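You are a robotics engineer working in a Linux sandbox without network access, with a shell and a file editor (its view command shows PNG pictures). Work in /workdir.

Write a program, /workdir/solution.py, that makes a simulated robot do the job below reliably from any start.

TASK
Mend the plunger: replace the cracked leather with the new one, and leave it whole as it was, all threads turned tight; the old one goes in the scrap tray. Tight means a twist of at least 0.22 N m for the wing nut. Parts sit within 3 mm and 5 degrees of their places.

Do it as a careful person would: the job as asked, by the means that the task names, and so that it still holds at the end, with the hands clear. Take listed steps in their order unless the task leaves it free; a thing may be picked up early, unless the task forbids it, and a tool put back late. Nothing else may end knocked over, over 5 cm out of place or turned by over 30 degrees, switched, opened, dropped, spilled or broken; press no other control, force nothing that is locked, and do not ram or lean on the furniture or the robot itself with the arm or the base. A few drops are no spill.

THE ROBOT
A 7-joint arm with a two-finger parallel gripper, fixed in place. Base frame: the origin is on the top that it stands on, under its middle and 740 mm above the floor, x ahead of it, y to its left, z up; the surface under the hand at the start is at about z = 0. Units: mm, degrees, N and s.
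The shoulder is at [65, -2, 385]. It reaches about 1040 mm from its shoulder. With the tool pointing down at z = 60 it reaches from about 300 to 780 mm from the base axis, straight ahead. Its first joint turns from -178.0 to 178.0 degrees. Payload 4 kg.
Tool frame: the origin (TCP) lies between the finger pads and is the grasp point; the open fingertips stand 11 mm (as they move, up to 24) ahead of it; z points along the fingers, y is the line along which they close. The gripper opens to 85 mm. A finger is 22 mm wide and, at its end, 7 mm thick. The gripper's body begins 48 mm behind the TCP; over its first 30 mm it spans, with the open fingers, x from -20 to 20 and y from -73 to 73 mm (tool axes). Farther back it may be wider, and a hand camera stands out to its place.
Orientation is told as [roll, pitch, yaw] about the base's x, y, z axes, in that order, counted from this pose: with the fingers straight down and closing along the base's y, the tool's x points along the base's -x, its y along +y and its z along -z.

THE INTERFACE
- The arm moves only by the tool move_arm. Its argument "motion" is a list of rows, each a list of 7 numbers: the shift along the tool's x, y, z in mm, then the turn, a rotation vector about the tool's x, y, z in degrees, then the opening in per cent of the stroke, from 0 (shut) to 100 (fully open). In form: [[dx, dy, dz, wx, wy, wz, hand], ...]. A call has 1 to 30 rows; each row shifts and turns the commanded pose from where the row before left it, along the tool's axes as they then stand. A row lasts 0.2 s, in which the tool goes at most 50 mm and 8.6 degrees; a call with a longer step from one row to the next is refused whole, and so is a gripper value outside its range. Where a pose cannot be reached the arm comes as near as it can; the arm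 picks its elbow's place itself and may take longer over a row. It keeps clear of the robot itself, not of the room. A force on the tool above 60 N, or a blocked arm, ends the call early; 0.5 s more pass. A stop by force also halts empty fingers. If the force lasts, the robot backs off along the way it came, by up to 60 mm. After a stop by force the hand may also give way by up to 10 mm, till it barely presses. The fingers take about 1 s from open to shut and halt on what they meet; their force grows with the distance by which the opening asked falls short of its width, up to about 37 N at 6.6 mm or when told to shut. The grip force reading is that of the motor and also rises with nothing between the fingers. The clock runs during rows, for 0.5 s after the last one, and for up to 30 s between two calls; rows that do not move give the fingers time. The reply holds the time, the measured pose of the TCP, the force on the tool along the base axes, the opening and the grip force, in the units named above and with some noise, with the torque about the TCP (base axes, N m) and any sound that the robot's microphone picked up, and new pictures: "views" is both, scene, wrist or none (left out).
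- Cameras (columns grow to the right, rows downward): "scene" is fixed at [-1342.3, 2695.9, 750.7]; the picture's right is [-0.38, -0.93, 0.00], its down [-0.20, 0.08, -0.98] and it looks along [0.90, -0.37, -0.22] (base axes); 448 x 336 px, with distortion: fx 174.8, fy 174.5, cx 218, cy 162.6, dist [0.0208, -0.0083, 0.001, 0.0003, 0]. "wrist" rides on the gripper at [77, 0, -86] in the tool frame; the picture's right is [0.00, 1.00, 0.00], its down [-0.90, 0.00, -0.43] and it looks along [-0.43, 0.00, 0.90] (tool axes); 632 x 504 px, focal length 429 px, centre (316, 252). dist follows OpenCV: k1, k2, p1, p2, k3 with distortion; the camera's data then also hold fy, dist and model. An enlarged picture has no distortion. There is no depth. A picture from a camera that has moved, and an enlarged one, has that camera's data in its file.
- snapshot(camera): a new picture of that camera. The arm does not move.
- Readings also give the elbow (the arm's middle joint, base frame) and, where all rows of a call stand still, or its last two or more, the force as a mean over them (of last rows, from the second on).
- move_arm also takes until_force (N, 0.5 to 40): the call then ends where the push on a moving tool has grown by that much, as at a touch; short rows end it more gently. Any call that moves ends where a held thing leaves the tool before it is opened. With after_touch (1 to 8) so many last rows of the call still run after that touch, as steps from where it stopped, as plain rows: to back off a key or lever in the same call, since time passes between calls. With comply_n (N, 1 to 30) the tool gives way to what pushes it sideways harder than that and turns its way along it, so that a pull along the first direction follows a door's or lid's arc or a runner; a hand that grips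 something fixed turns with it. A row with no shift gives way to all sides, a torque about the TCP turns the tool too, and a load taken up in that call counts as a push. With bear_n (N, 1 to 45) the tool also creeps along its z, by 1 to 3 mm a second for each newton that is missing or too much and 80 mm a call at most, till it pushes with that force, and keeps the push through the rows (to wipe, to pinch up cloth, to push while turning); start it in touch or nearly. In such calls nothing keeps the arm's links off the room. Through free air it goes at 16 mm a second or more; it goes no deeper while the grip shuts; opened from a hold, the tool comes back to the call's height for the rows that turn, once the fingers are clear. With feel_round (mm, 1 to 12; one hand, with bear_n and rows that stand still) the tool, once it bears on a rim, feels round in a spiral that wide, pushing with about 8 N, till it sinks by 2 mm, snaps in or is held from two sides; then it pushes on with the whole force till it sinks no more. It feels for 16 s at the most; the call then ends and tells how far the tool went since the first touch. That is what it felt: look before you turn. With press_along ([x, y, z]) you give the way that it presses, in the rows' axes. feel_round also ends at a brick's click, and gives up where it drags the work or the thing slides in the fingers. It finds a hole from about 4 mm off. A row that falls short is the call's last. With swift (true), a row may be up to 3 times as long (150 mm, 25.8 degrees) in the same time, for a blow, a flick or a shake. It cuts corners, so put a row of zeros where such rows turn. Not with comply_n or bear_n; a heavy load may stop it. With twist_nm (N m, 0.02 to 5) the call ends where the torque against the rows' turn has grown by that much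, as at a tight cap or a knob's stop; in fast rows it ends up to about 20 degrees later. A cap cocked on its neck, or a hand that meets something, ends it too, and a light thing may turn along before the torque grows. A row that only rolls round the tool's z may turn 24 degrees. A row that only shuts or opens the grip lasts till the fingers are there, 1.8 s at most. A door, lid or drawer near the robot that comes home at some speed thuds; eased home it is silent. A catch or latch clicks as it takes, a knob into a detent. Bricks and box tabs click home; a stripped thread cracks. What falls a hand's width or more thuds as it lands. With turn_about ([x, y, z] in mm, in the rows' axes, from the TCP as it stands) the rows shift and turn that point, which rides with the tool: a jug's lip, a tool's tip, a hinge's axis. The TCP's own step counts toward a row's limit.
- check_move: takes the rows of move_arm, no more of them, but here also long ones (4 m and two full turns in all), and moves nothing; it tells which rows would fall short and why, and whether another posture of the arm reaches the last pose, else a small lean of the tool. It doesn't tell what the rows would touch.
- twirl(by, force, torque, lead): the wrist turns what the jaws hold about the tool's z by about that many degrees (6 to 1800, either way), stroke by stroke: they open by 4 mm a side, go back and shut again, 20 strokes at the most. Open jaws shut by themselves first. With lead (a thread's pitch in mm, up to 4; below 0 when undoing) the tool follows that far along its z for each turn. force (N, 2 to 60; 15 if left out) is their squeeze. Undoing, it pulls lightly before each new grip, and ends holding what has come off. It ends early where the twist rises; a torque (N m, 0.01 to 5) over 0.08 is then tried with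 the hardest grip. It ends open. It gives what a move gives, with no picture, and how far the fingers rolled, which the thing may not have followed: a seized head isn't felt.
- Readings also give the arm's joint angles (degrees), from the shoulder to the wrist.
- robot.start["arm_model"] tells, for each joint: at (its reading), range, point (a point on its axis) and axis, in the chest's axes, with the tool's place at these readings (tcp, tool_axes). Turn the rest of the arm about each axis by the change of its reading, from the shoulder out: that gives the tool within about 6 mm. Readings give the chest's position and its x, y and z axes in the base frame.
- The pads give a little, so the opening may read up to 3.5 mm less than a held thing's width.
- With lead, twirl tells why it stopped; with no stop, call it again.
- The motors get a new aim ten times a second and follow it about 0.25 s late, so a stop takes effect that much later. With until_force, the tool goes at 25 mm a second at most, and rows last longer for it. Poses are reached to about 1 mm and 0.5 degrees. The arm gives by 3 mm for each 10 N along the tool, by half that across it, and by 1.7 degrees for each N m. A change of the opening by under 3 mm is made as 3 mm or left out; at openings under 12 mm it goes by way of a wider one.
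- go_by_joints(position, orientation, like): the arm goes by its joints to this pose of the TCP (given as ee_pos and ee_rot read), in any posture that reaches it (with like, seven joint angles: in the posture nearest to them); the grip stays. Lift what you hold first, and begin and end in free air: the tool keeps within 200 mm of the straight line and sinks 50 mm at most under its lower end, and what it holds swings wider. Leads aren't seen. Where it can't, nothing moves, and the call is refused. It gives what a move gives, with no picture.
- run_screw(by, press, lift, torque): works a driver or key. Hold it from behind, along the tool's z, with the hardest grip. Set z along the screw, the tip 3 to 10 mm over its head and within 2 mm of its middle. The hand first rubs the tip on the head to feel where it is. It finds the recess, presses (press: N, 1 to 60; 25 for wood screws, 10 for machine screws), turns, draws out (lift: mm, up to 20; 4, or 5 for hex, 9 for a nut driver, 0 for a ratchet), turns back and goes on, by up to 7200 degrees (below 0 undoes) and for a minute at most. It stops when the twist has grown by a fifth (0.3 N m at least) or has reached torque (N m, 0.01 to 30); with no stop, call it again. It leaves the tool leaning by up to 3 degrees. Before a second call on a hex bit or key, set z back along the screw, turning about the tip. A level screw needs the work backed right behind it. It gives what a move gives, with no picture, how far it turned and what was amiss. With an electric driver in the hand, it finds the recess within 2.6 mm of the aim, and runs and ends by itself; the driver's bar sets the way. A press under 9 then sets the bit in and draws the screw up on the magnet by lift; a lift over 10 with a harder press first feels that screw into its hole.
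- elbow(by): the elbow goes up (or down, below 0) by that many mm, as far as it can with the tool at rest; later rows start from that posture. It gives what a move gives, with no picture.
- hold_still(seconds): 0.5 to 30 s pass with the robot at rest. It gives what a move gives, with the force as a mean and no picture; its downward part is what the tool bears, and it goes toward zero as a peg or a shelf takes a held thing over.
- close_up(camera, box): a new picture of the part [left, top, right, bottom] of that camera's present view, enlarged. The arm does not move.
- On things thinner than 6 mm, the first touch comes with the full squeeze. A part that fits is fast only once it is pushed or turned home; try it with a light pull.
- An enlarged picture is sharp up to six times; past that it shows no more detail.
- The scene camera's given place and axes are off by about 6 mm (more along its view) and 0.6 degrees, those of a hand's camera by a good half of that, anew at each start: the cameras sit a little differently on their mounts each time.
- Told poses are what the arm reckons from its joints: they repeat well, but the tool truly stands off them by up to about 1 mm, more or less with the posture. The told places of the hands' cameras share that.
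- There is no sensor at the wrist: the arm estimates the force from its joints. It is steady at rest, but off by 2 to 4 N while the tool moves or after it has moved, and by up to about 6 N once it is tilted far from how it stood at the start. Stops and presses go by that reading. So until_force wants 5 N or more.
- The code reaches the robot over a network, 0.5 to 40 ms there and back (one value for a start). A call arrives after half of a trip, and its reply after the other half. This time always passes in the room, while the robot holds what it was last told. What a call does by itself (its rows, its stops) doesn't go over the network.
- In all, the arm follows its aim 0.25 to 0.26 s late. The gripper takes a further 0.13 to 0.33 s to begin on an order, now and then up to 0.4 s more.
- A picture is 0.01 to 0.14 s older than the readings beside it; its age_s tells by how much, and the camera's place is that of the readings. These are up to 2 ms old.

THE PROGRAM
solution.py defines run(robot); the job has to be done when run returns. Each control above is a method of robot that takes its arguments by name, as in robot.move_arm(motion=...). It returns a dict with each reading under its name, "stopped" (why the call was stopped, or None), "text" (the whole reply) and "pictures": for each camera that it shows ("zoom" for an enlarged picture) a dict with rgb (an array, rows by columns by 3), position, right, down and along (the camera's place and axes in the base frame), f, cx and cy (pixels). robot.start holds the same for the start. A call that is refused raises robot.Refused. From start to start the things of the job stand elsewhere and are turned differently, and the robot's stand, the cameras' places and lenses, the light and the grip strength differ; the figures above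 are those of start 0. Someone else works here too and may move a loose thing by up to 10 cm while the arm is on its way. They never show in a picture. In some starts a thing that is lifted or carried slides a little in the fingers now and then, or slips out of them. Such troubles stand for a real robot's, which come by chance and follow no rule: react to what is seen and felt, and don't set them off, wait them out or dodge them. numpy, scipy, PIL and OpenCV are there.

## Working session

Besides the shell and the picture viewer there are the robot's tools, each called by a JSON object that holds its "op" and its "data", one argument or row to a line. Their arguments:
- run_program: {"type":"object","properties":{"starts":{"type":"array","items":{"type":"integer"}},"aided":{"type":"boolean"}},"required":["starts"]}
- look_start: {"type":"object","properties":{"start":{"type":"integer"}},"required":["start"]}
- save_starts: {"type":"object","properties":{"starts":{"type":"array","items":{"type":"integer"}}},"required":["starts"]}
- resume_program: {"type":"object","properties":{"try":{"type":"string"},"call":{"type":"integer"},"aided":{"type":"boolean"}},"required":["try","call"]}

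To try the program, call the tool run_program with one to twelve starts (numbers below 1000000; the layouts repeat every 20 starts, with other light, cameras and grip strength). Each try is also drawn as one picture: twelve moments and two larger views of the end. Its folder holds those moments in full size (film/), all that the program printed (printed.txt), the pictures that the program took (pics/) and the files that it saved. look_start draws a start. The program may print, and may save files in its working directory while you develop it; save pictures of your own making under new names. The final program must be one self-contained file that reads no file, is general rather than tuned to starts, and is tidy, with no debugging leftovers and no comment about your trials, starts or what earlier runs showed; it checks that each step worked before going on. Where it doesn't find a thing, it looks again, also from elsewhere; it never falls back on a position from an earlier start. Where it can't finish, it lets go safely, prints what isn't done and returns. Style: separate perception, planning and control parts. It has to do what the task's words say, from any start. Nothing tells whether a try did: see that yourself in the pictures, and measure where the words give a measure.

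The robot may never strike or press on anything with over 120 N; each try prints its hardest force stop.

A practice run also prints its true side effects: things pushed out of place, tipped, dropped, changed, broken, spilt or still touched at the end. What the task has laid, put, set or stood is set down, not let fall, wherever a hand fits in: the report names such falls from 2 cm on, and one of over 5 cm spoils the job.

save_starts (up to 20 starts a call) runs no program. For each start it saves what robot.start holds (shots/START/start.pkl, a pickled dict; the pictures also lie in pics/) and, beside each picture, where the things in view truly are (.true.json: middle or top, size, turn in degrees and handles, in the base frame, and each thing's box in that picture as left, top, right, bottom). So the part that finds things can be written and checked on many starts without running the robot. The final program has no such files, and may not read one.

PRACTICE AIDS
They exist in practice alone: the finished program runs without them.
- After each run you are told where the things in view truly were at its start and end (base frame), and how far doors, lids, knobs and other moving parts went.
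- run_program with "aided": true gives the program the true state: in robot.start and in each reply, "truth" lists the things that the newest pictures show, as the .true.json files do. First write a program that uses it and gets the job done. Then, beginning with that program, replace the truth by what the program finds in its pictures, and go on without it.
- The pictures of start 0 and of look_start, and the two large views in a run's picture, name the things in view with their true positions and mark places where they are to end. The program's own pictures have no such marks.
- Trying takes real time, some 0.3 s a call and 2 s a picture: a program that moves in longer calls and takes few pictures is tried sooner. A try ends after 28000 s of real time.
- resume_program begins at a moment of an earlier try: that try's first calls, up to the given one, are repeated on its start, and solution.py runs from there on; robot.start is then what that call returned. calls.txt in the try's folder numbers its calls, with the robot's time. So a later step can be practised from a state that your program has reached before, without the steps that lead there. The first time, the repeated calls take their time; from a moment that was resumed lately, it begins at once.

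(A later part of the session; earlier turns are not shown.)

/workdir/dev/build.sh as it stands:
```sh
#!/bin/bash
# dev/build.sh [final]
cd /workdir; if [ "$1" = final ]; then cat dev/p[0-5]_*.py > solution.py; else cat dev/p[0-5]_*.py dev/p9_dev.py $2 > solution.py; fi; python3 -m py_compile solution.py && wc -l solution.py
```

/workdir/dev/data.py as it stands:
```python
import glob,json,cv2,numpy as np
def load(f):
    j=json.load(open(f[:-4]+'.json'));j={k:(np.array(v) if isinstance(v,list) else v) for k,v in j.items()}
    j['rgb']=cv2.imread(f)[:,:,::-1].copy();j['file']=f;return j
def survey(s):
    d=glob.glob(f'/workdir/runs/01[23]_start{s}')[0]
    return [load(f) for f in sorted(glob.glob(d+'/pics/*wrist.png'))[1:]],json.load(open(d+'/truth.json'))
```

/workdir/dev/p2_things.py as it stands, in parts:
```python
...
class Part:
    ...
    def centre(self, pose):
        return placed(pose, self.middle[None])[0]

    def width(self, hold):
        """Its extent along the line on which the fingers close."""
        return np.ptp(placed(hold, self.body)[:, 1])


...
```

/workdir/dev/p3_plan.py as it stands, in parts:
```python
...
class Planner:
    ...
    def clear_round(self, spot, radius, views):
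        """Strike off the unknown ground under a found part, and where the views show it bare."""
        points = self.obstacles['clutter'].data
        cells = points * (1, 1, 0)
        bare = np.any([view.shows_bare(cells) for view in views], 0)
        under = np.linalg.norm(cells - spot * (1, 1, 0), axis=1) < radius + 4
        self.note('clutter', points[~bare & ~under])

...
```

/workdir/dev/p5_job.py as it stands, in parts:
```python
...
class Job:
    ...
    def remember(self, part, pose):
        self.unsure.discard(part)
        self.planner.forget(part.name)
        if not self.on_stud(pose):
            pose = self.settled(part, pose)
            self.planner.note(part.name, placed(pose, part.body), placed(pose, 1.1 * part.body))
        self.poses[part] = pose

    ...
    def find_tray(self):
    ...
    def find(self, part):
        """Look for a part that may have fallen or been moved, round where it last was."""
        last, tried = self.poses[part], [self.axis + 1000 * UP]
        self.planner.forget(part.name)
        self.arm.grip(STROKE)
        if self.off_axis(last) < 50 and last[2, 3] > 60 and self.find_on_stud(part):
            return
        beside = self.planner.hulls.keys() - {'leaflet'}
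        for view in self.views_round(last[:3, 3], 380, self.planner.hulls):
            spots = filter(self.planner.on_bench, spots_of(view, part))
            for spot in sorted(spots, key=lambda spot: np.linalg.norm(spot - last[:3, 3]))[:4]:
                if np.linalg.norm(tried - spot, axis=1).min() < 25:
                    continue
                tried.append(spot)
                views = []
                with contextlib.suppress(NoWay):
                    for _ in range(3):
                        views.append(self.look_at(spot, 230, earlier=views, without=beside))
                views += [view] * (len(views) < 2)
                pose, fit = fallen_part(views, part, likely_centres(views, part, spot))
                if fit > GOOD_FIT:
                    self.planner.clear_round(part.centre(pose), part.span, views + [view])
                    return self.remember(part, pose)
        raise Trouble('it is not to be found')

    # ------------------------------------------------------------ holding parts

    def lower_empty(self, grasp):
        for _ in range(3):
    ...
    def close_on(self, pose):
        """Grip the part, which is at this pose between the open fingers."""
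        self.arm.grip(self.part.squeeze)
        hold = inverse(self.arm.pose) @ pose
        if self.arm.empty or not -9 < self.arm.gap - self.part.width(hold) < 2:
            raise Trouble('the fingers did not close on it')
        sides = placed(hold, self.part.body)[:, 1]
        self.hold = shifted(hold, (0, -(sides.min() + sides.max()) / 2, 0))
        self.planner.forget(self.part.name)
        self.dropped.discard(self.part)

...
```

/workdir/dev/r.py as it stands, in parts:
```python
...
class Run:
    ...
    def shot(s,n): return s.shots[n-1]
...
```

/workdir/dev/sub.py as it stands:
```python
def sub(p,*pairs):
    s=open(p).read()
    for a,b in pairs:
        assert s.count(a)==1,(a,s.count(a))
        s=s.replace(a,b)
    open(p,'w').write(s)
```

```bash
cd /workdir; sed -n 165,186p runs/032_start88/log.txt | cut -c1-200;  sed -n 329,372p runs/032_start88/log.txt | cut -c1-230; cat dev/w8.py; python3 - <<'E'
import sys;sys.path.insert(0,'dev')
from r import *
R=Run('032_start88')
for k in (45,46,73,74,77,78,79,80): print(k,{n:(t['centre'],t['yaw'],t['tilt']) for n,t in R.shot(k)['truth'].items() if n in('scrap tray','brass ring')})
E
```

```text
 309.1     grip 49  -> None [620.2, 85.9, 100.3] [-0.3, 38.3, 142.5] F[1.5, -2.1, 2.6] Mz 0.03 gap 53.2/15 J[47, 58, 32, 106, 54, 11, -122]
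 311.9     = part_in_hand #36 cracked leather (P([-13.11  -0.82  23.13] tilt 140.5 yaw -84), 0.67) slide [-1.2, 0.3, -0.8, 1.5] world P([623.86  84.05 176.93] tilt 1.2 yaw 45) TRUE [623.0, 84.0] z0 17
 311.9   > find_tray 
 311.9     > reach . a viewpoint 
 315.6       travel .  -> True [668.4, 361.8, 183.4] [-0.1, 37.9, 136.9] F[1.6, -1.9, 0.2] Mz -0.06 gap 53.2/16 J[49, 67, 9, 45, 32, 70, -100]
 315.6   > set_down . the tray 
 315.6     > reach . the tray 70.40 
 317.8       travel .  -> True [790.7, 255.8, 93.6] [-0.3, 37.8, 137.7] F[1.1, -1.8, 0.2] Mz 0.11 gap 53.2/15 J[35, 79, 10, 34, 32, 61, -91]
 317.8     = part_in_hand #38 cracked leather (P([-12.81  -0.85  23.09] tilt 141.8 yaw -84), 0.73) slide [0.1, 0.6, -0.9, 1.4] world P([794.33 253.81  67.51] tilt 0.4 yaw 40) TRUE [793.0, 254.0] z0 68
 320.6     approach P([790.92 254.94  25.48] tilt 142.0 yaw -42)  -> False [791.7, 255.3, 29.5] [0.0, 38.3, 137.7] F[0.3, -2.7, 5.1] Mz 0.16 gap 53.2/15 J[35, 87, 11, 29, 31, 60, -93]
 320.6     > let_go 
 322.6       grip 70.40  -> None [791.7, 255.3, 29.6] [0.1, 38.2, 137.8] F[2.2, -2.0, -0.5] Mz 0.14 gap 70.4/0 J[35, 87, 11, 29, 31, 60, -93]
 324.5       = settle_part #39 cracked leather (P([795.12 253.19   4.  ] tilt 0.0 yaw 40), 0.92)  TRUE [794.0, 254.0] z0 4.0 yaw 39.0 tilt 0 0.0s
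 324.5       > remember cracked leather P([795.12 253.19   4.  ] tilt 0.0 yaw 40) 
 324.5   > find_tray 
 324.5     > reach . a viewpoint 
 326.4       travel .  -> True [731.0, 309.6, 216.3] [0.1, 38.2, 137.8] F[0.7, -1.5, -0.6] Mz 0.08 gap 70.4/0 J[43, 67, 11, 40, 30, 70, -91]
 326.4 > add new leather
 326.4   > pick_up 
 327.7     grip 70.40  -> None [730.9, 309.6, 216.4] [0.1, 38.2, 137.8] F[0.6, -1.1, -0.7] Mz 0.1 gap 70.4/0 J[43, 67, 11, 40, 30, 70, -91]
 327.7     > reach . it 
 341.8       travel .  -> True [556.3, -92.7, 89.1] [-0.2, 38.2, -99.4] F[0.3, 0.3, -2.3] Mz 0.06 gap 70.4/0 J[-33, 61, -2, 85, -40, 58, 141]
 558.4   = fallen_part #76 brass ring (P([774.59 211.15  21.91] tilt 90.5 yaw 29), 0.75)  TRUE [762.0, 203.0] z0 -9.0 yaw 124.0 tilt 90 2.1s
 558.4   > remember brass ring P([774.59 211.15  21.91] tilt 90.5 yaw 29) 
 558.4 > add brass ring
 558.4   > pick_up 
 562.9     grip 57.20  -> None [752.1, 167.3, 131.4] [0.0, -10.0, 75.0] F[0.2, -0.4, 0.9] Mz 0.12 gap 57.3/0 J[5, 69, -15, 40, 5, 67, -117]
 562.9     > reach . it 
 565.7       travel .  -> True [756.8, 207.0, 104.6] [0.0, 38.0, 123.7] F[3.6, -0.6, 0.1] Mz -0.27 gap 57.3/0 J[33, 77, 5, 38, 36, 68, -103]
 565.7     = settle_part #77 brass ring (P([751.41 195.25  26.33] tilt 89.5 yaw 29), 0.69)  TRUE [762.0, 203.0] z0 -9.0 yaw 124.0 tilt 90 0.0s
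 568.6     approach P([757.02 206.86  43.2 ] tilt 142.0 yaw -57)  -> False [757.5, 206.0, 42.3] [0.2, 37.9, 122.7] F[0.9, -3.2, -0.5] Mz 0.14 gap 57.3/0 J[33, 84, 6, 33, 35, 68, -105]
 571.0     = settle_part #78 brass ring (P([751.9  194.73  26.33] tilt 89.5 yaw 29), 0.58)  TRUE [762.0, 203.0] z0 -9.0 yaw 124.0 tilt 90 0.0s
 576.7     grip 0.00  -> None [758.3, 208.2, 46.2] [-0.7, 37.9, 122.6] F[1.8, -0.7, 4.1] Mz 0.17 gap 31.6/33 J[33, 83, 6, 34, 36, 66, -105]
 576.7     !! pick_up Trouble('the fingers did not close on it')
 576.7   !! add Trouble('the fingers did not close on it')
 576.7 > free_hand 
 580.0   grip 57.20  -> None [757.6, 206.4, 42.9] [-0.4, 37.9, 122.5] F[1.4, -1.3, -0.8] Mz -0.01 gap 56.8/0 J[33, 83, 6, 34, 35, 66, -105]
 581.9 > find brass ring 
 583.4   grip 85.00  -> None [756.9, 206.1, 103.9] [-0.4, 37.8, 122.5] F[1.1, -2.1, -1.1] Mz 0.12 gap 84.8/0 J[33, 77, 6, 37, 35, 69, -103]
 583.4   > reach . a viewpoint 
 585.1     travel .  -> True [685.4, 262.1, 255.0] [-0.2, 37.9, 134.5] F[2.6, -1.5, 0.2] Mz -0.09 gap 84.8/0 J[40, 55, 3, 59, 39, 67, -100]
 585.1   = spots_of #79 brass ring [[764.44 199.58  15.  ]]  TRUE [761.0, 201.0] z0 -10.0 yaw 126.0 tilt 90 0.0s
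 585.1   > reach . a viewpoint 
 586.9     travel .  -> True [723.1, 241.9, 123.7] [0.3, 38.3, 134.6] F[2.0, -1.5, -0.3] Mz 0.06 gap 84.8/0 J[38, 68, 6, 56, 39, 57, -104]
 586.9   > reach . a viewpoint 
 588.9     travel .  -> True [774.2, 197.3, 139.4] [-0.1, 4.7, 165.1] F[-0.9, -1.1, -0.5] Mz -0.01 gap 84.8/0 J[13, 77, -22, 21, 25, 79, -36]
 588.9   > reach . a viewpoint 
 592.2     travel .  -> True [752.7, 160.2, 131.2] [-0.2, -9.9, 74.3] F[1.8, 1.1, -1.2] Mz 0.11 gap 84.8/0 J[2, 70, -22, 41, 13, 66, -120]
 592.2   = fallen_part #82 brass ring (P([772.95 208.69  22.49] tilt 89.9 yaw -87), 0.76)  TRUE [761.0, 201.0] z0 -10.0 yaw 126.0 tilt 90 2.2s
 592.2   > remember brass ring P([772.95 208.69  22.49] tilt 89.9 yaw -87) 
 592.2 > add brass ring
 592.2   > pick_up 
 596.1     grip 57.20  -> None [753.3, 159.1, 131.6] [-0.2, -9.9, 74.4] F[1.3, 0.4, -0.8] Mz -0.01 gap 56.8/0 J[2, 70, -22, 41, 13, 67, -120]
 596.1     > reach . it 
 605.9       travel .  -> True [757.3, 205.4, 103.8] [-0.3, -33.9, -53.6] F[3.1, -2.9, -0.7] Mz -0.03 gap 56.8/0 J[24, 76, -20, 40, 57, 71, 75]
 605.9     = settle_part #83 brass ring (P([771.07 212.22  26.52] tilt 89.9 yaw -87), 0.53)  TRUE [761.0, 201.0] z0 -10.0 yaw 126.0 tilt 90 0.0s
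 608.7     approach P([756.31 208.66  43.64] tilt 146.0 yaw 126)  -> False [757.0, 208.6, 44.0] [0.2, -34.4, -53.4] F[1.9, -0.1, 1.0] Mz 0.01 gap 56.8/0 J[25, 82, -18, 39, 58, 67, 72]
 609.4     = settle_part #84 brass ring (P([769.24 214.77  26.52] tilt 89.9 yaw -87), 0.54)  TRUE [761.0, 201.0] z0 -10.0 yaw 126.0 tilt 90 0.0s
 611.4     > remember brass ring P([769.24 214.77  26.52] tilt 89.9 yaw -87) 
 611.4 > add brass ring
 611.4   > pick_up 
 612.4     grip 57.20  -> None [756.3, 207.9, 103.2] [-0.3, -33.8, -53.7] F[1.9, -2.2, -1.5] Mz 0.06 gap 56.8/0 J[25, 76, -19, 40, 56, 71, 75]
 612.4     > reach . it 
 612.4       !! reach NoWay('there is no clear way to it')
 612.4     !! pick_up NoWay('there is no clear way to it')
 612.4   !! add NoWay('there is no clear way to it')
import sys;sys.path.insert(0,'dev')
from r import *
ims=[]
for a in sys.argv[1:]:
    d,ns=a.split(':');R=Run(d)
    for n in map(int,ns.split(',')):
        im=np.ascontiguousarray(R.view(n)._rgb[:,:,::-1]);im=(255*(im/255.)**.75).astype(np.uint8);im=cv2.resize(im[:420,66:566],(400,336),interpolation=cv2.INTER_AREA);cv2.putText(im,'%s #%d'%(d[-7:],n),(4,16),0,.55,(0,0,255),1);ims.append(im)
tile(ims,4)
45 {'brass ring': ([659.0, 280.0, 14.0], 34.0, 0), 'scrap tray': ([792.0, 254.0, 13.0], 45.0, 0)}
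46 {'brass ring': ([659.0, 280.0, 14.0], 34.0, 0), 'scrap tray': ([792.0, 254.0, 13.0], 45.0, 0)}
73 {'brass ring': ([762.0, 203.0, 23.0], 124.0, 90), 'scrap tray': ([811.0, 273.0, 13.0], 50.0, 0)}
74 {'brass ring': ([762.0, 203.0, 23.0], 124.0, 90), 'scrap tray': ([811.0, 273.0, 13.0], 50.0, 0)}
77 {'brass ring': ([762.0, 203.0, 23.0], 124.0, 90), 'scrap tray': ([811.0, 273.0, 13.0], 50.0, 0)}
78 {'brass ring': ([762.0, 203.0, 23.0], 124.0, 90), 'scrap tray': ([811.0, 273.0, 13.0], 50.0, 0)}
79 {'brass ring': ([761.0, 201.0, 22.0], 126.0, 90), 'scrap tray': ([816.0, 260.0, 13.0], 38.0, 0)}
80 {'brass ring': ([761.0, 201.0, 22.0], 126.0, 90), 'scrap tray': ([816.0, 260.0, 13.0], 38.0, 0)}
```

```bash
cd /workdir; python3 - <<'E'
import sys;sys.path.insert(0,'dev')
from sub import sub
sub('dev/p5_job.py',("-9 < self.arm.gap - self.part.width(hold) < 2:","-11 < self.arm.gap - self.part.width(hold) < 2:"),
('''                    self.planner.clear_round(part.centre(pose), part.span, views + [view])
                    return self.remember(part, pose)
''','''                    self.planner.clear_round(part.centre(pose), part.span, views + [view])
                    self.remember(part, pose)
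                    if np.linalg.norm(part.centre(pose) - self.tray[:3, 3]) < 200:
                        self.find_tray()    # the part may have pushed it
                        self.remember(part, pose)
                    return
'''))
E
dev/build.sh dev dev/x5.py; cat dev/sm.py | head -30
```

```text
1930 solution.py
import sys,re,glob
# short story of runs
for d in sorted(glob.glob('/workdir/runs/'+sys.argv[1]),key=lambda d:int(d.split('start')[-1])):
    out=[];on=False;last=''
    for l in open(d+'/log.txt'):
        m=re.search(r'> (add|remove) (\w+ \w+)',l)
        if m: out.append('\n  %s %s %s:'%(l.split()[0],m[1],m[2][:7]))
        if '> screw_down' in l: out.append('\n  screw:')
        if '> work_down' in l: on=True
        elif '> let_go' in l or '!!' in l: on=False
        m=re.search(r'part_in_hand #(\d+).*\), ([\d.]+)\) slide.*world P\(\[\s*\S+\s+\S+\s+(\S+?)\s*\].*z0 ([-\d.]+).*tilt (\d+)',l)
        if m and (on or float(m[2])<.5): out.append(' z%d/t%s'%(float(m[4]),m[5])+('(#%s fit %s)'%(m[1],m[2]) if float(m[2])<.5 else ''))
        if 'feel_round' in l and '~' not in l: out.append(' feel')
        if '!!' in l:
            t=re.search(r'(Trouble|NoWay|\w+Error)\((.*)\)',l)
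            if t and t[2]!=last: out.append(' !!'+t[2][:70]);last=t[2]
        else: last=''
        if '> find ' in l or '> find_on' in l or '> free_hand' in l: out.append(' '+l.split()[2])
        m=re.search(r'(fallen_part|settle_part|part_on_stud) #(\d+) \w+ \w+ \((?:P\(\[(.*?)\] tilt ([\d.]+).*?\)|None), ([\d.]+)\)(.*)',l)
        if m and (m[1]=='fallen_part' or float(m[5])<.55):
            t=re.search(r'z0 (\S+).*tilt (\d+)',m[6]);out.append(' %s#%s(t%s f%s%s)'%(m[1][:6],m[2],m[4],m[5],' true z%s t%s'%(t[1],t[2]) if t else ''))
        if 'SHORT' in l: out.append(' short')
        if 'REFUSED' in l and float(l.split()[0])>5: out.append(' refused')
        if 'jump' in l and float(l.split()[0])>15: out.append(' JUMP'+('+' if '-> True' in l else '-'))
        m=re.search(r'roll -5 .*Mz (\S+)',l)
        if m: out.append(' '+m[1])
    s=''.join(out)
    if len(sys.argv)<3: s='\n'.join(x for x in s.split('\n') if not x.endswith(':'))
    print(d.split('/')[-1],s)
```

{"op": "run_program", "data": {
  "starts": [61,63,65,68,72,74,77,79],
  "aided": true
}}

```text
start 61: the program ran to its end; ended at 739 s after 526 calls; force stops 0; side effects: none; picture: runs/033_start61/film.png
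truly, at the start (base frame, mm): new leather middle [509.0, 269.0, 10.0], turned 101.0 degrees; brass ring middle [339.0, 368.0, 93.0], turned 45.0 degrees; valve cage middle [339.0, 368.0, 125.0], turned 45.0 degrees; wing nut middle [339.0, 368.0, 155.0], turned 45.0 degrees; cracked leather middle [339.0, 368.0, 85.0], turned 45.0 degrees; scrap tin top [509.0, 537.0, 4.0], turned 45.0 degrees; leaflet middle [31.0, 479.0, 133.0], turned 65.0 degrees
truly, at the end (base frame, mm): new leather middle [339.0, 368.0, 84.0], turned 119.0 degrees; brass ring middle [340.0, 368.0, 93.0], turned 44.0 degrees; valve cage middle [340.0, 368.0, 125.0], turned 44.0 degrees; wing nut middle [339.0, 368.0, 155.0], turned -151.0 degrees; cracked leather middle [510.0, 538.0, 14.0], turned 16.0 degrees; scrap tin top [510.0, 538.0, 4.0], turned 45.0 degrees; scrap tray middle [510.0, 538.0, 13.0], turned 45.0 degrees; leaflet middle [31.0, 479.0, 133.0], turned 65.0 degrees; press block middle [339.0, 85.0, 11.0], turned 33.0 degrees
DROP cracked leather [340. 367. 131.] 0
Trouble with the cracked leather: it slipped out of the fingers.
DROP new leather [510. 267.  82.] 197
Trouble with the new leather: it slipped out of the fingers.
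DROP wing nut [284. 493.  66.] 138
Trouble with the wing nut: it slipped out of the fingers.
The plunger is mended.
END 739.4

start 63: the program ran to its end; ended at 760 s after 544 calls; force stops 0; side effects: none; picture: runs/033_start63/film.png
truly, at the start (base frame, mm): leaflet middle [472.0, 94.0, 133.0], turned -179.0 degrees
truly, at the end (base frame, mm): new leather middle [400.0, 380.0, 84.0], turned -43.0 degrees; brass ring middle [400.0, 380.0, 93.0], turned -152.0 degrees; valve cage middle [400.0, 379.0, 125.0], turned 177.0 degrees; wing nut middle [400.0, 380.0, 155.0], turned -122.0 degrees; cracked leather middle [161.0, 379.0, 14.0], turned -105.0 degrees; scrap tin top [160.0, 380.0, 4.0], turned 180.0 degrees; leaflet middle [472.0, 94.0, 133.0], turned -179.0 degrees; scrap tray middle [160.0, 380.0, 13.0], turned 180.0 degrees
DROP brass ring [240. 521.  84.] 215
Trouble with the brass ring: it slipped out of the fingers.
DROP cracked leather [401. 386. 166.] 8
Trouble with the cracked leather: it slipped out of the fingers.
DROP new leather [457. 522.  64.] 154
Trouble with the new leather: it slipped out of the fingers.
Trouble with the wing nut: it is not where it was.
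Trouble with the wing nut: it has slid too far in the fingers.
The plunger is mended.
END 760.4

start 65: the program ran to its end; ended at 742 s after 505 calls; force stops 0; side effects: none; picture: runs/033_start65/film.png
truly, at the start (base frame, mm): new leather middle [545.0, 424.0, 10.0], turned 94.0 degrees; brass ring middle [450.0, 330.0, 93.0], turned 180.0 degrees; valve cage middle [450.0, 330.0, 125.0], turned 180.0 degrees; wing nut middle [450.0, 330.0, 155.0], turned 180.0 degrees; cracked leather middle [450.0, 330.0, 85.0], turned 180.0 degrees; scrap tin top [210.0, 330.0, 4.0], turned 180.0 degrees; scrap tray middle [210.0, 330.0, 13.0], turned 180.0 degrees
truly, at the end (base frame, mm): new leather middle [450.0, 330.0, 84.0], turned -12.0 degrees; brass ring middle [451.0, 330.0, 93.0], turned 179.0 degrees; valve cage middle [451.0, 330.0, 125.0], turned -179.0 degrees; wing nut middle [450.0, 330.0, 155.0], turned -167.0 degrees; cracked leather middle [211.0, 333.0, 14.0], turned -69.0 degrees; scrap tin top [210.0, 330.0, 4.0], turned 180.0 degrees; scrap tray middle [210.0, 330.0, 13.0], turned 180.0 degrees; leaflet middle [583.0, 14.0, 133.0], turned -162.0 degrees; press block middle [650.0, 530.0, 11.0], turned 168.0 degrees
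DROP wing nut [448. 476.  87.] 145
Trouble with the wing nut: it slipped out of the fingers.
DROP cracked leather [114. 345. 194.] 337
Trouble with the cracked leather: it slipped out of the fingers.
Trouble with the cracked leather: it is not where it was.
The plunger is mended.
END 742.1

start 68: the program ran to its end; ended at 750 s after 516 calls; force stops 0; side effects: none; picture: runs/033_start68/film.png
truly, at the start (base frame, mm): new leather middle [559.0, -86.0, 10.0], turned 147.0 degrees; brass ring middle [622.0, 85.0, 93.0], turned 45.0 degrees; valve cage middle [622.0, 85.0, 125.0], turned 45.0 degrees; wing nut middle [622.0, 85.0, 155.0], turned 45.0 degrees; cracked leather middle [622.0, 85.0, 85.0], turned 45.0 degrees; scrap tin top [792.0, 254.0, 4.0], turned 45.0 degrees; leaflet middle [375.0, 133.0, 133.0], turned 39.0 degrees; press block middle [622.0, -198.0, 11.0], turned 33.0 degrees
truly, at the end (base frame, mm): new leather middle [622.0, 85.0, 84.0], turned 43.0 degrees; brass ring middle [623.0, 84.0, 93.0], turned 47.0 degrees; valve cage middle [623.0, 85.0, 125.0], turned 45.0 degrees; wing nut middle [622.0, 85.0, 155.0], turned -20.0 degrees; cracked leather middle [792.0, 254.0, 14.0], turned 36.0 degrees; scrap tin top [792.0, 254.0, 4.0], turned 45.0 degrees; leaflet middle [375.0, 133.0, 133.0], turned 39.0 degrees; scrap tray middle [792.0, 254.0, 13.0], turned 45.0 degrees
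DROP cracked leather [621.  85. 143.] 1
Trouble with the cracked leather: it slipped out of the fingers.
Trouble with the new leather: it is not where it was.
DROP new leather [530.  -4.  53.] 127
Trouble with the new leather: it slipped out of the fingers.
The plunger is mended.
END 750.3

start 72: the program ran to its end; ended at 915 s after 630 calls; force stops 0; side effects: none; picture: runs/033_start72/film.png
truly, at the start (base frame, mm): new leather middle [217.0, 615.0, 10.0], turned -26.0 degrees; brass ring middle [269.0, 438.0, 93.0], turned 45.0 degrees; valve cage middle [269.0, 438.0, 125.0], turned 45.0 degrees; wing nut middle [269.0, 438.0, 155.0], turned 45.0 degrees; cracked leather middle [269.0, 438.0, 85.0], turned 45.0 degrees; scrap tin top [439.0, 608.0, 4.0], turned 45.0 degrees; leaflet middle [-48.0, 491.0, 133.0], turned 38.0 degrees; press block middle [269.0, 156.0, 11.0], turned 33.0 degrees
truly, at the end (base frame, mm): new leather middle [269.0, 438.0, 84.0], turned -20.0 degrees; brass ring middle [268.0, 438.0, 93.0], turned 44.0 degrees; valve cage middle [268.0, 438.0, 125.0], turned 44.0 degrees; wing nut middle [269.0, 438.0, 155.0], turned -138.0 degrees; scrap tin top [439.0, 608.0, 4.0], turned 45.0 degrees; scrap tray middle [439.0, 608.0, 13.0], turned 45.0 degrees; leaflet middle [-48.0, 491.0, 133.0], turned 38.0 degrees; press block middle [269.0, 156.0, 11.0], turned 33.0 degrees
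Trouble with the wing nut: it slipped out of the fingers.
DROP brass ring [268. 438. 156.] 1
Trouble with the brass ring: it slipped out of the fingers.
DROP cracked leather [268. 439. 119.] 1
Trouble with the cracked leather: it slipped out of the fingers.
DROP wing nut [420. 224.  77.] 263
Trouble with the wing nut: it slipped out of the fingers.
Trouble with the wing nut: it slipped out of the fingers.
Trouble with the wing nut: the fingers did not close on it.
The plunger is mended.
END 914.8

start 74: the program ran to its end; ended at 681 s after 478 calls; force stops 0; side effects: none; picture: runs/033_start74/film.png
truly, at the start (base frame, mm): new leather middle [650.0, -163.0, 10.0], turned 95.0 degrees; brass ring middle [481.0, 57.0, 93.0], turned 135.0 degrees; valve cage middle [481.0, 57.0, 125.0], turned 135.0 degrees; wing nut middle [481.0, 57.0, 155.0], turned 135.0 degrees; cracked leather middle [481.0, 57.0, 85.0], turned 135.0 degrees; scrap tin top [311.0, 226.0, 4.0], turned 135.0 degrees
truly, at the end (base frame, mm): new leather middle [481.0, 56.0, 84.0], turned -20.0 degrees; brass ring middle [481.0, 57.0, 93.0], turned 74.0 degrees; valve cage middle [482.0, 57.0, 125.0], turned 135.0 degrees; wing nut middle [481.0, 57.0, 155.0], turned -175.0 degrees; cracked leather middle [312.0, 227.0, 14.0], turned 104.0 degrees; scrap tin top [311.0, 226.0, 4.0], turned 135.0 degrees; scrap tray middle [311.0, 226.0, 13.0], turned 135.0 degrees; leaflet middle [429.0, -271.0, 133.0], turned 151.0 degrees
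DROP brass ring [484. 233.  68.] 177
Trouble with the brass ring: it slipped out of the fingers.
DROP wing nut [549. 145. 180.] 113
Trouble with the wing nut: it slipped out of the fingers.
The plunger is mended.
END 681.1

start 77: the program ran to its end; ended at 637 s after 434 calls; force stops 0; side effects: none; picture: runs/033_start77/film.png
truly, at the start (base frame, mm): new leather middle [642.0, 369.0, 10.0], turned -117.0 degrees; leaflet middle [714.0, 110.0, 133.0], turned -178.0 degrees
truly, at the end (base frame, mm): new leather middle [500.0, 380.0, 84.0], turned -109.0 degrees; brass ring middle [500.0, 380.0, 93.0], turned 177.0 degrees; valve cage middle [501.0, 380.0, 125.0], turned -180.0 degrees; wing nut middle [500.0, 380.0, 155.0], turned -154.0 degrees; cracked leather middle [259.0, 382.0, 14.0], turned 41.0 degrees; scrap tin top [260.0, 380.0, 4.0], turned 180.0 degrees; scrap tray middle [260.0, 380.0, 13.0], turned 180.0 degrees; leaflet middle [714.0, 110.0, 133.0], turned -178.0 degrees
DROP cracked leather [499. 380. 167.] 1
Trouble with the cracked leather: it slipped out of the fingers.
The plunger is mended.
END 636.8

start 79: the program ran to its end; ended at 760 s after 554 calls; force stops 0; side effects: none; picture: runs/033_start79/film.png
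truly, at the start (base frame, mm): new leather middle [568.0, -65.0, 10.0], turned 106.0 degrees; brass ring middle [552.0, 85.0, 93.0], turned 45.0 degrees; valve cage middle [552.0, 85.0, 125.0], turned 45.0 degrees; wing nut middle [552.0, 85.0, 155.0], turned 45.0 degrees; cracked leather middle [552.0, 85.0, 85.0], turned 45.0 degrees; scrap tin top [721.0, 254.0, 4.0], turned 45.0 degrees; leaflet middle [318.0, 208.0, 133.0], turned 62.0 degrees
truly, at the end (base frame, mm): new leather middle [552.0, 85.0, 84.0], turned 11.0 degrees; brass ring middle [552.0, 84.0, 93.0], turned 54.0 degrees; valve cage middle [552.0, 85.0, 125.0], turned 45.0 degrees; wing nut middle [552.0, 85.0, 155.0], turned -3.0 degrees; cracked leather middle [723.0, 252.0, 14.0], turned -20.0 degrees; scrap tin top [721.0, 254.0, 4.0], turned 45.0 degrees; leaflet middle [318.0, 209.0, 133.0], turned 62.0 degrees; scrap tray middle [721.0, 254.0, 13.0], turned 45.0 degrees
DROP wing nut [660.  10.  62.] 132
Trouble with the wing nut: it slipped out of the fingers.
DROP brass ring [551.  85. 123.] 0
Trouble with the brass ring: it slipped out of the fingers.
Trouble with the brass ring: it slipped out of the fingers.
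DROP cracked leather [540.  84. 179.] 11
Trouble with the cracked leather: it slipped out of the fingers.
Trouble with the new leather: it slipped out of the fingers.
Trouble with the new leather: it slipped out of the fingers.
The plunger is mended.
END 759.8
```

```bash
cd /workdir; grep -n "cracked leather" runs/033_start72/log.txt | cut -c1-200 | tail -6; python3 - <<'E'
import sys;sys.path.insert(0,'dev')
from r import *
R=Run('033_start72')
l=[(k,s['t'],s['truth']['cracked leather']['centre'],s['truth']['cracked leather']['tilt']) for k,s in enumerate(R.shots,1) if 'cracked leather' in s['truth']]
print(l[-4:],len(R.shots))
E
```

```text
192: 331.9 > remove cracked leather
199: 354.2     = part_in_hand #39 cracked leather (P([-11.52  -0.6   20.66] tilt 142.0 yaw -79), 0.74) slide [-0.1, 0.9, -0.5, -1.1] world P([267.67 438.17 180.02] tilt 0.1 yaw -135) TRUE [268.0, 438.
206: 359.8     = part_in_hand #41 cracked leather (P([-11.47  -1.03  19.89] tilt 142.2 yaw -79), 0.78) slide [0.1, 0.9, -0.9, -1.9] world P([439.62 607.86  70.54] tilt 0.4 yaw -169) TRUE [440.0, 608.0
209: 360.8     = part_in_hand #42 cracked leather (P([-11.69  -0.87  20.29] tilt 142.3 yaw -79), 0.83) slide [0.2, -0.2, 0.2, 0.4] world P([438.81 608.3   68.83] tilt 0.8 yaw -169) TRUE [439.0, 608.0]
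214: 367.5       = settle_part #43 cracked leather (P([440.24 608.5    4.  ] tilt 0.0 yaw -169), 0.74)  TRUE [441.0, 608.0] z0 4.0 yaw 9.0 tilt 0 0.0s
215: 367.5       > remember cracked leather P([440.24 608.5    4.  ] tilt 0.0 yaw -169) 
[(121, 859.0, [441.0, 608.0, 14.0], 0), (122, 872.0, [441.0, 608.0, 14.0], 0), (123, 887.1, [441.0, 608.0, 14.0], 0), (124, 900.6, [441.0, 608.0, 14.0], 0)] 125
```

View /workdir/runs/033_start72/film.png

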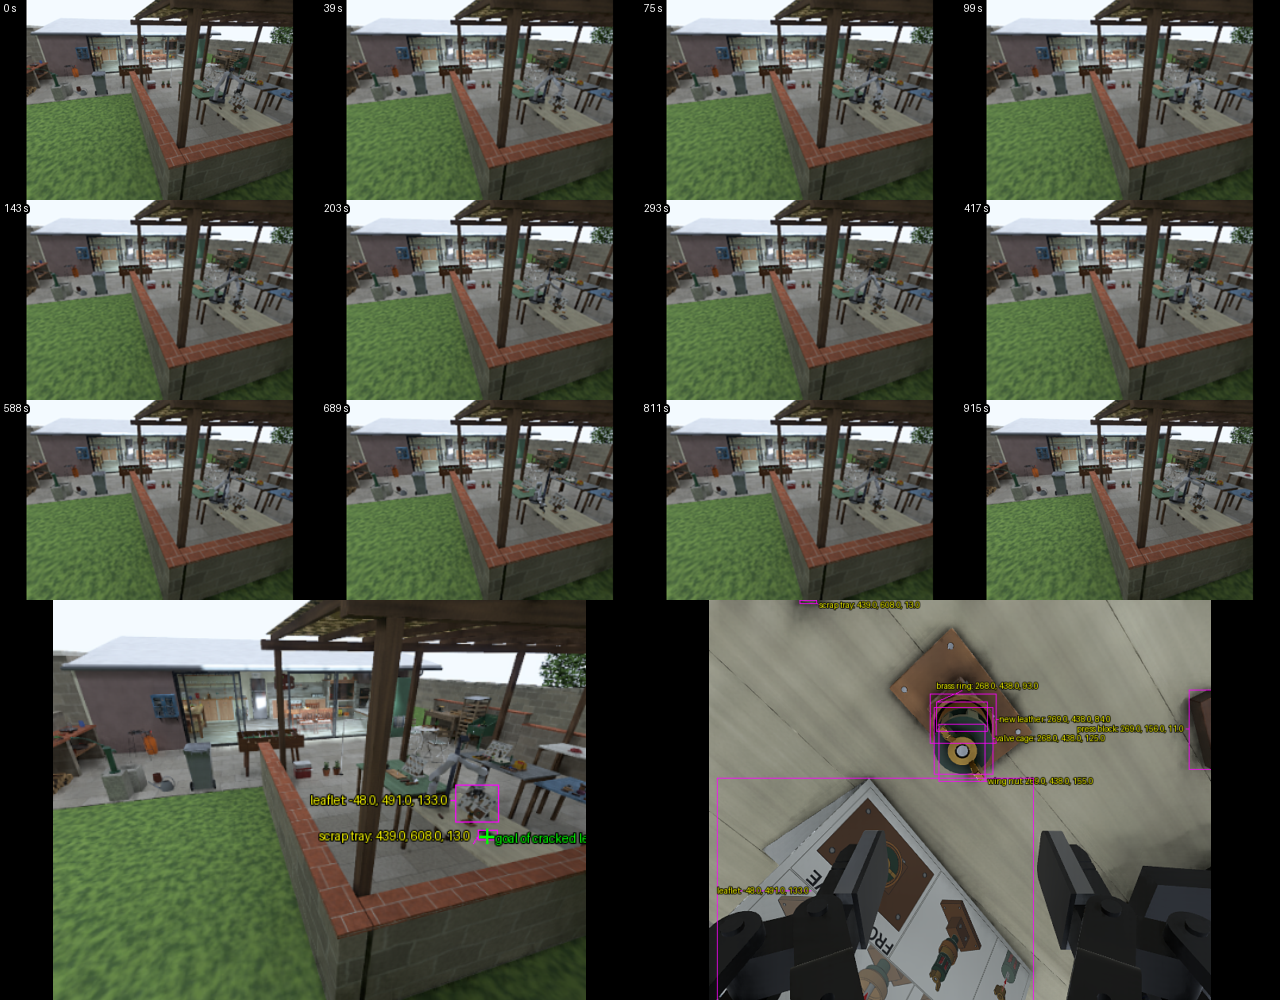

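```bash
cd /workdir; dev/build.sh final; awk 'length>100' solution.py; grep -n "truth\|open(\|_log\|DROP\|pickle\|time\." solution.py; python3 - <<'E'
import ast,re
s=open('solution.py').read();t=ast.parse(s)
names=[n.name for n in ast.walk(t) if isinstance(n,(ast.FunctionDef,ast.ClassDef))]
names+=[x.id for n in t.body if isinstance(n,ast.Assign) for tg in n.targets for x in ast.walk(tg) if isinstance(x,ast.Name)]
names+=[a.asname or a.name for n in t.body if isinstance(n,(ast.Import,ast.ImportFrom)) for a in n.names]
print([n for n in set(names) if len(re.findall(r'\b'+n+r'\b',s))<2])
E
python3 -m pyflakes solution.py 2>&1 | head; cp solution.py dev/old/final_034.py; tail -c 300 solution.py | cat -A | tail -4
```

```text
1810 solution.py
[]
python3.13: No module named pyflakes
        print(f'Giving up: {trouble}.')$
    job.withdraw()$
    left = job.left_to_do()$
    print('Not done: ' + '; '.join(left) + '.' if left else 'The plunger is mended.')$
```

{"op": "run_program", "data": {
  "starts": [112,113,114,115,116,117,118,119,120,121,122,123]
}}

```text
start 112: the program ran to its end; ended at 603 s after 416 calls; force stops 0; side effects: none; picture: runs/034_start112/film.png
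truly, at the start (base frame, mm): new leather middle [217.0, 615.0, 10.0], turned -26.0 degrees; brass ring middle [269.0, 438.0, 93.0], turned 45.0 degrees; valve cage middle [269.0, 438.0, 125.0], turned 45.0 degrees; wing nut middle [269.0, 438.0, 155.0], turned 45.0 degrees; cracked leather middle [269.0, 438.0, 85.0], turned 45.0 degrees; scrap tin top [439.0, 608.0, 4.0], turned 45.0 degrees; leaflet middle [-48.0, 491.0, 133.0], turned 38.0 degrees
truly, at the end (base frame, mm): new leather middle [269.0, 439.0, 84.0], turned 173.0 degrees; brass ring middle [269.0, 439.0, 93.0], turned 44.0 degrees; valve cage middle [269.0, 438.0, 125.0], turned 46.0 degrees; wing nut middle [269.0, 438.0, 155.0], turned 36.0 degrees; scrap tin top [439.0, 608.0, 4.0], turned 45.0 degrees; scrap tray middle [439.0, 608.0, 13.0], turned 45.0 degrees; leaflet middle [-48.0, 491.0, 133.0], turned 38.0 degrees; press block middle [269.0, 156.0, 11.0], turned 33.0 degrees
Trouble with the wing nut: it slipped out of the fingers.
The plunger is mended.

start 113: the program ran to its end; ended at 661 s after 449 calls; force stops 0; side effects: none; picture: runs/034_start113/film.png
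truly, at the start (base frame, mm): new leather middle [700.0, 280.0, 10.0], turned -5.0 degrees; brass ring middle [500.0, 280.0, 93.0], turned 180.0 degrees; valve cage middle [500.0, 280.0, 125.0], turned 180.0 degrees; wing nut middle [500.0, 280.0, 155.0], turned 180.0 degrees; cracked leather middle [500.0, 280.0, 85.0], turned 180.0 degrees; scrap tin top [260.0, 280.0, 4.0], turned 180.0 degrees; scrap tray middle [260.0, 280.0, 13.0], turned 180.0 degrees
truly, at the end (base frame, mm): new leather middle [501.0, 280.0, 84.0], turned -105.0 degrees; brass ring middle [500.0, 280.0, 93.0], turned 180.0 degrees; valve cage middle [500.0, 280.0, 125.0], turned 164.0 degrees; wing nut middle [500.0, 280.0, 155.0], turned 179.0 degrees; cracked leather middle [262.0, 282.0, 14.0], turned 140.0 degrees; scrap tin top [260.0, 280.0, 4.0], turned 180.0 degrees; scrap tray middle [260.0, 280.0, 13.0], turned 180.0 degrees; leaflet middle [450.0, -38.0, 133.0], turned 161.0 degrees; press block middle [700.0, 480.0, 11.0], turned 168.0 degrees
Trouble with the valve cage: the fingers did not close on it.
The plunger is mended.

start 114: the program ran to its end; ended at 616 s after 425 calls; force stops 0; side effects: none; picture: runs/034_start114/film.png
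truly, at the start (base frame, mm): new leather middle [650.0, -163.0, 10.0], turned 95.0 degrees; brass ring middle [481.0, 57.0, 93.0], turned 135.0 degrees; valve cage middle [481.0, 57.0, 125.0], turned 135.0 degrees; wing nut middle [481.0, 57.0, 155.0], turned 135.0 degrees; cracked leather middle [481.0, 57.0, 85.0], turned 135.0 degrees; scrap tin top [311.0, 226.0, 4.0], turned 135.0 degrees; scrap tray middle [311.0, 226.0, 13.0], turned 135.0 degrees; press block middle [764.0, 57.0, 11.0], turned 123.0 degrees
truly, at the end (base frame, mm): new leather middle [481.0, 57.0, 84.0], turned 66.0 degrees; brass ring middle [480.0, 57.0, 93.0], turned 133.0 degrees; valve cage middle [481.0, 56.0, 125.0], turned 136.0 degrees; wing nut middle [481.0, 57.0, 155.0], turned 170.0 degrees; cracked leather middle [311.0, 228.0, 14.0], turned 102.0 degrees; scrap tin top [311.0, 226.0, 4.0], turned 135.0 degrees; scrap tray middle [311.0, 226.0, 13.0], turned 135.0 degrees; leaflet middle [429.0, -271.0, 133.0], turned 151.0 degrees
Trouble with the wing nut: it slipped out of the fingers.
The plunger is mended.

start 115: the program ran to its end; ended at 672 s after 472 calls; force stops 0; side effects: none; picture: runs/034_start115/film.png
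truly, at the start (base frame, mm): new leather middle [570.0, 479.0, 10.0], turned 107.0 degrees; brass ring middle [550.0, 380.0, 93.0], turned 180.0 degrees; valve cage middle [550.0, 380.0, 125.0], turned 180.0 degrees; wing nut middle [550.0, 380.0, 155.0], turned 180.0 degrees; cracked leather middle [550.0, 380.0, 85.0], turned 180.0 degrees; scrap tin top [310.0, 380.0, 4.0], turned 180.0 degrees; scrap tray middle [310.0, 380.0, 13.0], turned 180.0 degrees
truly, at the end (base frame, mm): new leather middle [551.0, 380.0, 84.0], turned 132.0 degrees; brass ring middle [551.0, 380.0, 93.0], turned 79.0 degrees; valve cage middle [550.0, 380.0, 125.0], turned 179.0 degrees; wing nut middle [550.0, 380.0, 155.0], turned -165.0 degrees; cracked leather middle [312.0, 380.0, 14.0], turned 122.0 degrees; scrap tin top [310.0, 380.0, 4.0], turned 180.0 degrees; leaflet middle [659.0, 139.0, 133.0], turned -175.0 degrees; scrap tray middle [310.0, 380.0, 13.0], turned 180.0 degrees; press block middle [750.0, 580.0, 11.0], turned 168.0 degrees
Trouble with the brass ring: it slipped out of the fingers.
The plunger is mended.

start 116: the program ran to its end; ended at 625 s after 448 calls; force stops 0; side effects: none; picture: runs/034_start116/film.png
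truly, at the start (base frame, mm): new leather middle [411.0, 437.0, 10.0], turned 127.0 degrees; valve cage middle [400.0, 280.0, 125.0], turned 180.0 degrees; wing nut middle [400.0, 280.0, 155.0], turned 180.0 degrees; cracked leather middle [400.0, 280.0, 85.0], turned 180.0 degrees; scrap tin top [160.0, 280.0, 4.0], turned 180.0 degrees; leaflet middle [471.0, -11.0, 133.0], turned 168.0 degrees
truly, at the end (base frame, mm): new leather middle [400.0, 280.0, 84.0], turned 89.0 degrees; brass ring middle [400.0, 280.0, 93.0], turned -180.0 degrees; valve cage middle [401.0, 280.0, 125.0], turned 147.0 degrees; wing nut middle [400.0, 280.0, 155.0], turned -172.0 degrees; cracked leather middle [160.0, 280.0, 14.0], turned 176.0 degrees; scrap tin top [160.0, 280.0, 4.0], turned 180.0 degrees; leaflet middle [471.0, -11.0, 133.0], turned 168.0 degrees; scrap tray middle [160.0, 280.0, 13.0], turned 180.0 degrees; press block middle [600.0, 480.0, 11.0], turned 168.0 degrees
Trouble with the valve cage: it slipped out of the fingers.
The plunger is mended.

start 117: the program ran to its end; ended at 591 s after 406 calls; force stops 0; side effects: none; picture: runs/034_start117/film.png
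truly, at the start (base frame, mm): new leather middle [642.0, 369.0, 10.0], turned -117.0 degrees; brass ring middle [500.0, 380.0, 93.0], turned 180.0 degrees; valve cage middle [500.0, 380.0, 125.0], turned 180.0 degrees; cracked leather middle [500.0, 380.0, 85.0], turned 180.0 degrees; scrap tin top [260.0, 380.0, 4.0], turned 180.0 degrees; leaflet middle [714.0, 110.0, 133.0], turned -178.0 degrees
truly, at the end (base frame, mm): new leather middle [500.0, 380.0, 84.0], turned -110.0 degrees; brass ring middle [500.0, 380.0, 93.0], turned 179.0 degrees; valve cage middle [500.0, 380.0, 125.0], turned -180.0 degrees; wing nut middle [500.0, 380.0, 155.0], turned -160.0 degrees; cracked leather middle [261.0, 381.0, 14.0], turned 32.0 degrees; scrap tin top [260.0, 380.0, 4.0], turned 180.0 degrees; scrap tray middle [260.0, 380.0, 13.0], turned 180.0 degrees; leaflet middle [714.0, 110.0, 133.0], turned -178.0 degrees; press block middle [700.0, 580.0, 11.0], turned 168.0 degrees
The plunger is mended.

start 118: the program ran to its end; ended at 3 s after 8 calls; force stops 0; side effects: none; picture: runs/034_start118/film.png
truly, at the start (base frame, mm): new leather middle [805.0, 360.0, 10.0], turned 9.0 degrees; brass ring middle [500.0, 380.0, 93.0], turned 180.0 degrees; valve cage middle [500.0, 380.0, 125.0], turned 180.0 degrees; wing nut middle [500.0, 380.0, 155.0], turned 180.0 degrees; cracked leather middle [500.0, 380.0, 85.0], turned 180.0 degrees; scrap tin top [260.0, 380.0, 4.0], turned 180.0 degrees; scrap tray middle [260.0, 380.0, 13.0], turned 180.0 degrees
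truly, at the end (base frame, mm): new leather middle [805.0, 360.0, 10.0], turned 9.0 degrees; brass ring middle [500.0, 380.0, 93.0], turned 180.0 degrees; valve cage middle [500.0, 380.0, 125.0], turned 180.0 degrees; wing nut middle [500.0, 380.0, 155.0], turned 180.0 degrees; cracked leather middle [500.0, 380.0, 85.0], turned 180.0 degrees; scrap tin top [260.0, 380.0, 4.0], turned 180.0 degrees
Trouble finding the work: the arm met something (stopped in row 2: the arm was blocked (arm near the robot's body); the commanded pose is now the measured one).
Trouble finding the work: the arm met something (stopped in row 2: the arm was blocked (arm near the robot's body); the commanded pose is now the measured one).
Trouble finding the work: the arm met something (stopped in row 1: the arm was blocked (arm near the robot's body); the commanded pose is now the measured one).
Giving up: the work cannot be made out.
Not done: the cracked leather is not in its place; the new leather is not in its place; the brass ring is not in its place; the valve cage is not in its place; the wing nut is not in its place; the wing nut is not tightened.

start 119: the program ran to its end; ended at 700 s after 493 calls; force stops 0; side effects: none; picture: runs/034_start119/film.png
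truly, at the start (base frame, mm): new leather middle [568.0, -65.0, 10.0], turned 107.0 degrees; brass ring middle [552.0, 85.0, 93.0], turned 45.0 degrees; valve cage middle [552.0, 85.0, 125.0], turned 45.0 degrees; wing nut middle [552.0, 85.0, 155.0], turned 45.0 degrees; cracked leather middle [552.0, 85.0, 85.0], turned 45.0 degrees; scrap tin top [721.0, 255.0, 4.0], turned 45.0 degrees; leaflet middle [318.0, 208.0, 133.0], turned 62.0 degrees; press block middle [552.0, -198.0, 11.0], turned 33.0 degrees
truly, at the end (base frame, mm): new leather middle [552.0, 85.0, 84.0], turned 98.0 degrees; brass ring middle [551.0, 85.0, 93.0], turned -156.0 degrees; valve cage middle [552.0, 84.0, 125.0], turned 45.0 degrees; wing nut middle [552.0, 85.0, 155.0], turned -8.0 degrees; cracked leather middle [723.0, 255.0, 14.0], turned 71.0 degrees; scrap tin top [721.0, 255.0, 4.0], turned 45.0 degrees; leaflet middle [318.0, 208.0, 133.0], turned 62.0 degrees; scrap tray middle [721.0, 255.0, 13.0], turned 45.0 degrees; press block middle [552.0, -198.0, 11.0], turned 33.0 degrees
Trouble with the brass ring: it has slid too far in the fingers.
Trouble with the brass ring: it slipped out of the fingers.
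The plunger is mended.

start 120: the program ran to its end; ended at 659 s after 418 calls; force stops 0; side effects: none; picture: runs/034_start120/film.png
truly, at the start (base frame, mm): new leather middle [731.0, 336.0, 10.0], turned -98.0 degrees; scrap tin top [310.0, 380.0, 4.0], turned 180.0 degrees
truly, at the end (base frame, mm): new leather middle [550.0, 380.0, 84.0], turned -180.0 degrees; brass ring middle [550.0, 379.0, 93.0], turned 180.0 degrees; valve cage middle [550.0, 380.0, 125.0], turned -180.0 degrees; wing nut middle [550.0, 380.0, 155.0], turned -176.0 degrees; cracked leather middle [311.0, 382.0, 14.0], turned 32.0 degrees; scrap tin top [310.0, 380.0, 4.0], turned 180.0 degrees; leaflet middle [653.0, 103.0, 133.0], turned 170.0 degrees; scrap tray middle [310.0, 380.0, 13.0], turned 180.0 degrees; press block middle [750.0, 580.0, 11.0], turned 168.0 degrees
The plunger is mended.

start 121: the program ran to its end; ended at 615 s after 411 calls; force stops 0; side effects: none; picture: runs/034_start121/film.png
truly, at the start (base frame, mm): new leather middle [509.0, 269.0, 10.0], turned 101.0 degrees; brass ring middle [339.0, 368.0, 93.0], turned 45.0 degrees; valve cage middle [339.0, 368.0, 125.0], turned 45.0 degrees; wing nut middle [339.0, 368.0, 155.0], turned 45.0 degrees; cracked leather middle [339.0, 368.0, 85.0], turned 45.0 degrees; scrap tin top [509.0, 537.0, 4.0], turned 45.0 degrees; leaflet middle [31.0, 479.0, 133.0], turned 65.0 degrees
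truly, at the end (base frame, mm): new leather middle [339.0, 368.0, 84.0], turned 121.0 degrees; brass ring middle [339.0, 367.0, 93.0], turned 44.0 degrees; valve cage middle [339.0, 367.0, 125.0], turned 45.0 degrees; wing nut middle [339.0, 368.0, 155.0], turned 23.0 degrees; cracked leather middle [510.0, 537.0, 14.0], turned 180.0 degrees; scrap tin top [509.0, 537.0, 4.0], turned 45.0 degrees; scrap tray middle [509.0, 537.0, 13.0], turned 45.0 degrees; leaflet middle [31.0, 479.0, 133.0], turned 65.0 degrees; press block middle [339.0, 85.0, 11.0], turned 33.0 degrees
The plunger is mended.

start 122: the program ran to its end; ended at 715 s after 488 calls; force stops 0; side effects: none; picture: runs/034_start122/film.png
truly, at the start (base frame, mm): new leather middle [735.0, -37.0, 10.0], turned -93.0 degrees; brass ring middle [552.0, -14.0, 93.0], turned 135.0 degrees; valve cage middle [552.0, -14.0, 125.0], turned 135.0 degrees; wing nut middle [552.0, -14.0, 155.0], turned 135.0 degrees; cracked leather middle [552.0, -14.0, 85.0], turned 135.0 degrees; scrap tin top [382.0, 156.0, 4.0], turned 135.0 degrees; leaflet middle [459.0, -329.0, 133.0], turned 140.0 degrees
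truly, at the end (base frame, mm): new leather middle [552.0, -14.0, 84.0], turned 149.0 degrees; brass ring middle [552.0, -13.0, 93.0], turned 134.0 degrees; valve cage middle [552.0, -13.0, 125.0], turned -114.0 degrees; wing nut middle [552.0, -14.0, 155.0], turned 161.0 degrees; cracked leather middle [382.0, 155.0, 14.0], turned 113.0 degrees; scrap tin top [382.0, 156.0, 4.0], turned 135.0 degrees; scrap tray middle [382.0, 156.0, 13.0], turned 135.0 degrees; leaflet middle [459.0, -329.0, 133.0], turned 140.0 degrees; press block middle [834.0, -14.0, 11.0], turned 123.0 degrees
Trouble with the valve cage: it slipped out of the fingers.
The plunger is mended.

start 123: the program ran to its end; ended at 584 s after 417 calls; force stops 0; side effects: none; picture: runs/034_start123/film.png
truly, at the start (base frame, mm): new leather middle [455.0, 523.0, 10.0], turned -50.0 degrees; brass ring middle [400.0, 380.0, 93.0], turned 180.0 degrees; valve cage middle [400.0, 380.0, 125.0], turned 180.0 degrees; wing nut middle [400.0, 380.0, 155.0], turned 180.0 degrees; cracked leather middle [400.0, 380.0, 85.0], turned 180.0 degrees; scrap tin top [160.0, 380.0, 4.0], turned 180.0 degrees; scrap tray middle [160.0, 380.0, 13.0], turned 180.0 degrees
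truly, at the end (base frame, mm): new leather middle [401.0, 380.0, 84.0], turned -71.0 degrees; brass ring middle [400.0, 381.0, 93.0], turned 180.0 degrees; valve cage middle [400.0, 379.0, 125.0], turned 178.0 degrees; wing nut middle [400.0, 380.0, 155.0], turned -161.0 degrees; cracked leather middle [160.0, 379.0, 14.0], turned 142.0 degrees; scrap tin top [160.0, 380.0, 4.0], turned 180.0 degrees; leaflet middle [472.0, 94.0, 133.0], turned -179.0 degrees; scrap tray middle [160.0, 380.0, 13.0], turned 180.0 degrees; press block middle [600.0, 580.0, 11.0], turned 168.0 degrees
The plunger is mended.
```

```bash
cd /workdir; ls runs/034_start118 runs/034_start118/*/ | head -40; cut -c1-400 runs/034_start118/calls.txt; ls shots | tr '\n' ' '
```

```text
runs/034_start118:
calls.txt
film
film.png
pics
printed.txt
solution.py

runs/034_start118/film/:
00_0s.png
01_0s.png
02_0s.png
03_0s.png
04_0s.png
05_0s.png
06_3s.png
07_3s.png
08_3s.png
09_3s.png
10_3s.png
11_3s.png

runs/034_start118/pics/:
000_scene.json
000_scene.png
000_wrist.json
000_wrist.png
1 0.0 s check_move
2 0.8 s move_arm
3 0.8 s check_move
4 1.6 s move_arm
5 1.6 s check_move
6 2.3 s move_arm
7 2.3 s check_move
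8 3.0 s move_arm
0 1 10 11 12 13 14 15 16 17 18 19 2 3 4 5 6 7 8 9 
```

{"op": "save_starts", "data": {
  "starts": [118]
}}

```text
shots/118: start.pkl, pics/000_scene.true.json, pics/000_wrist.true.json
```

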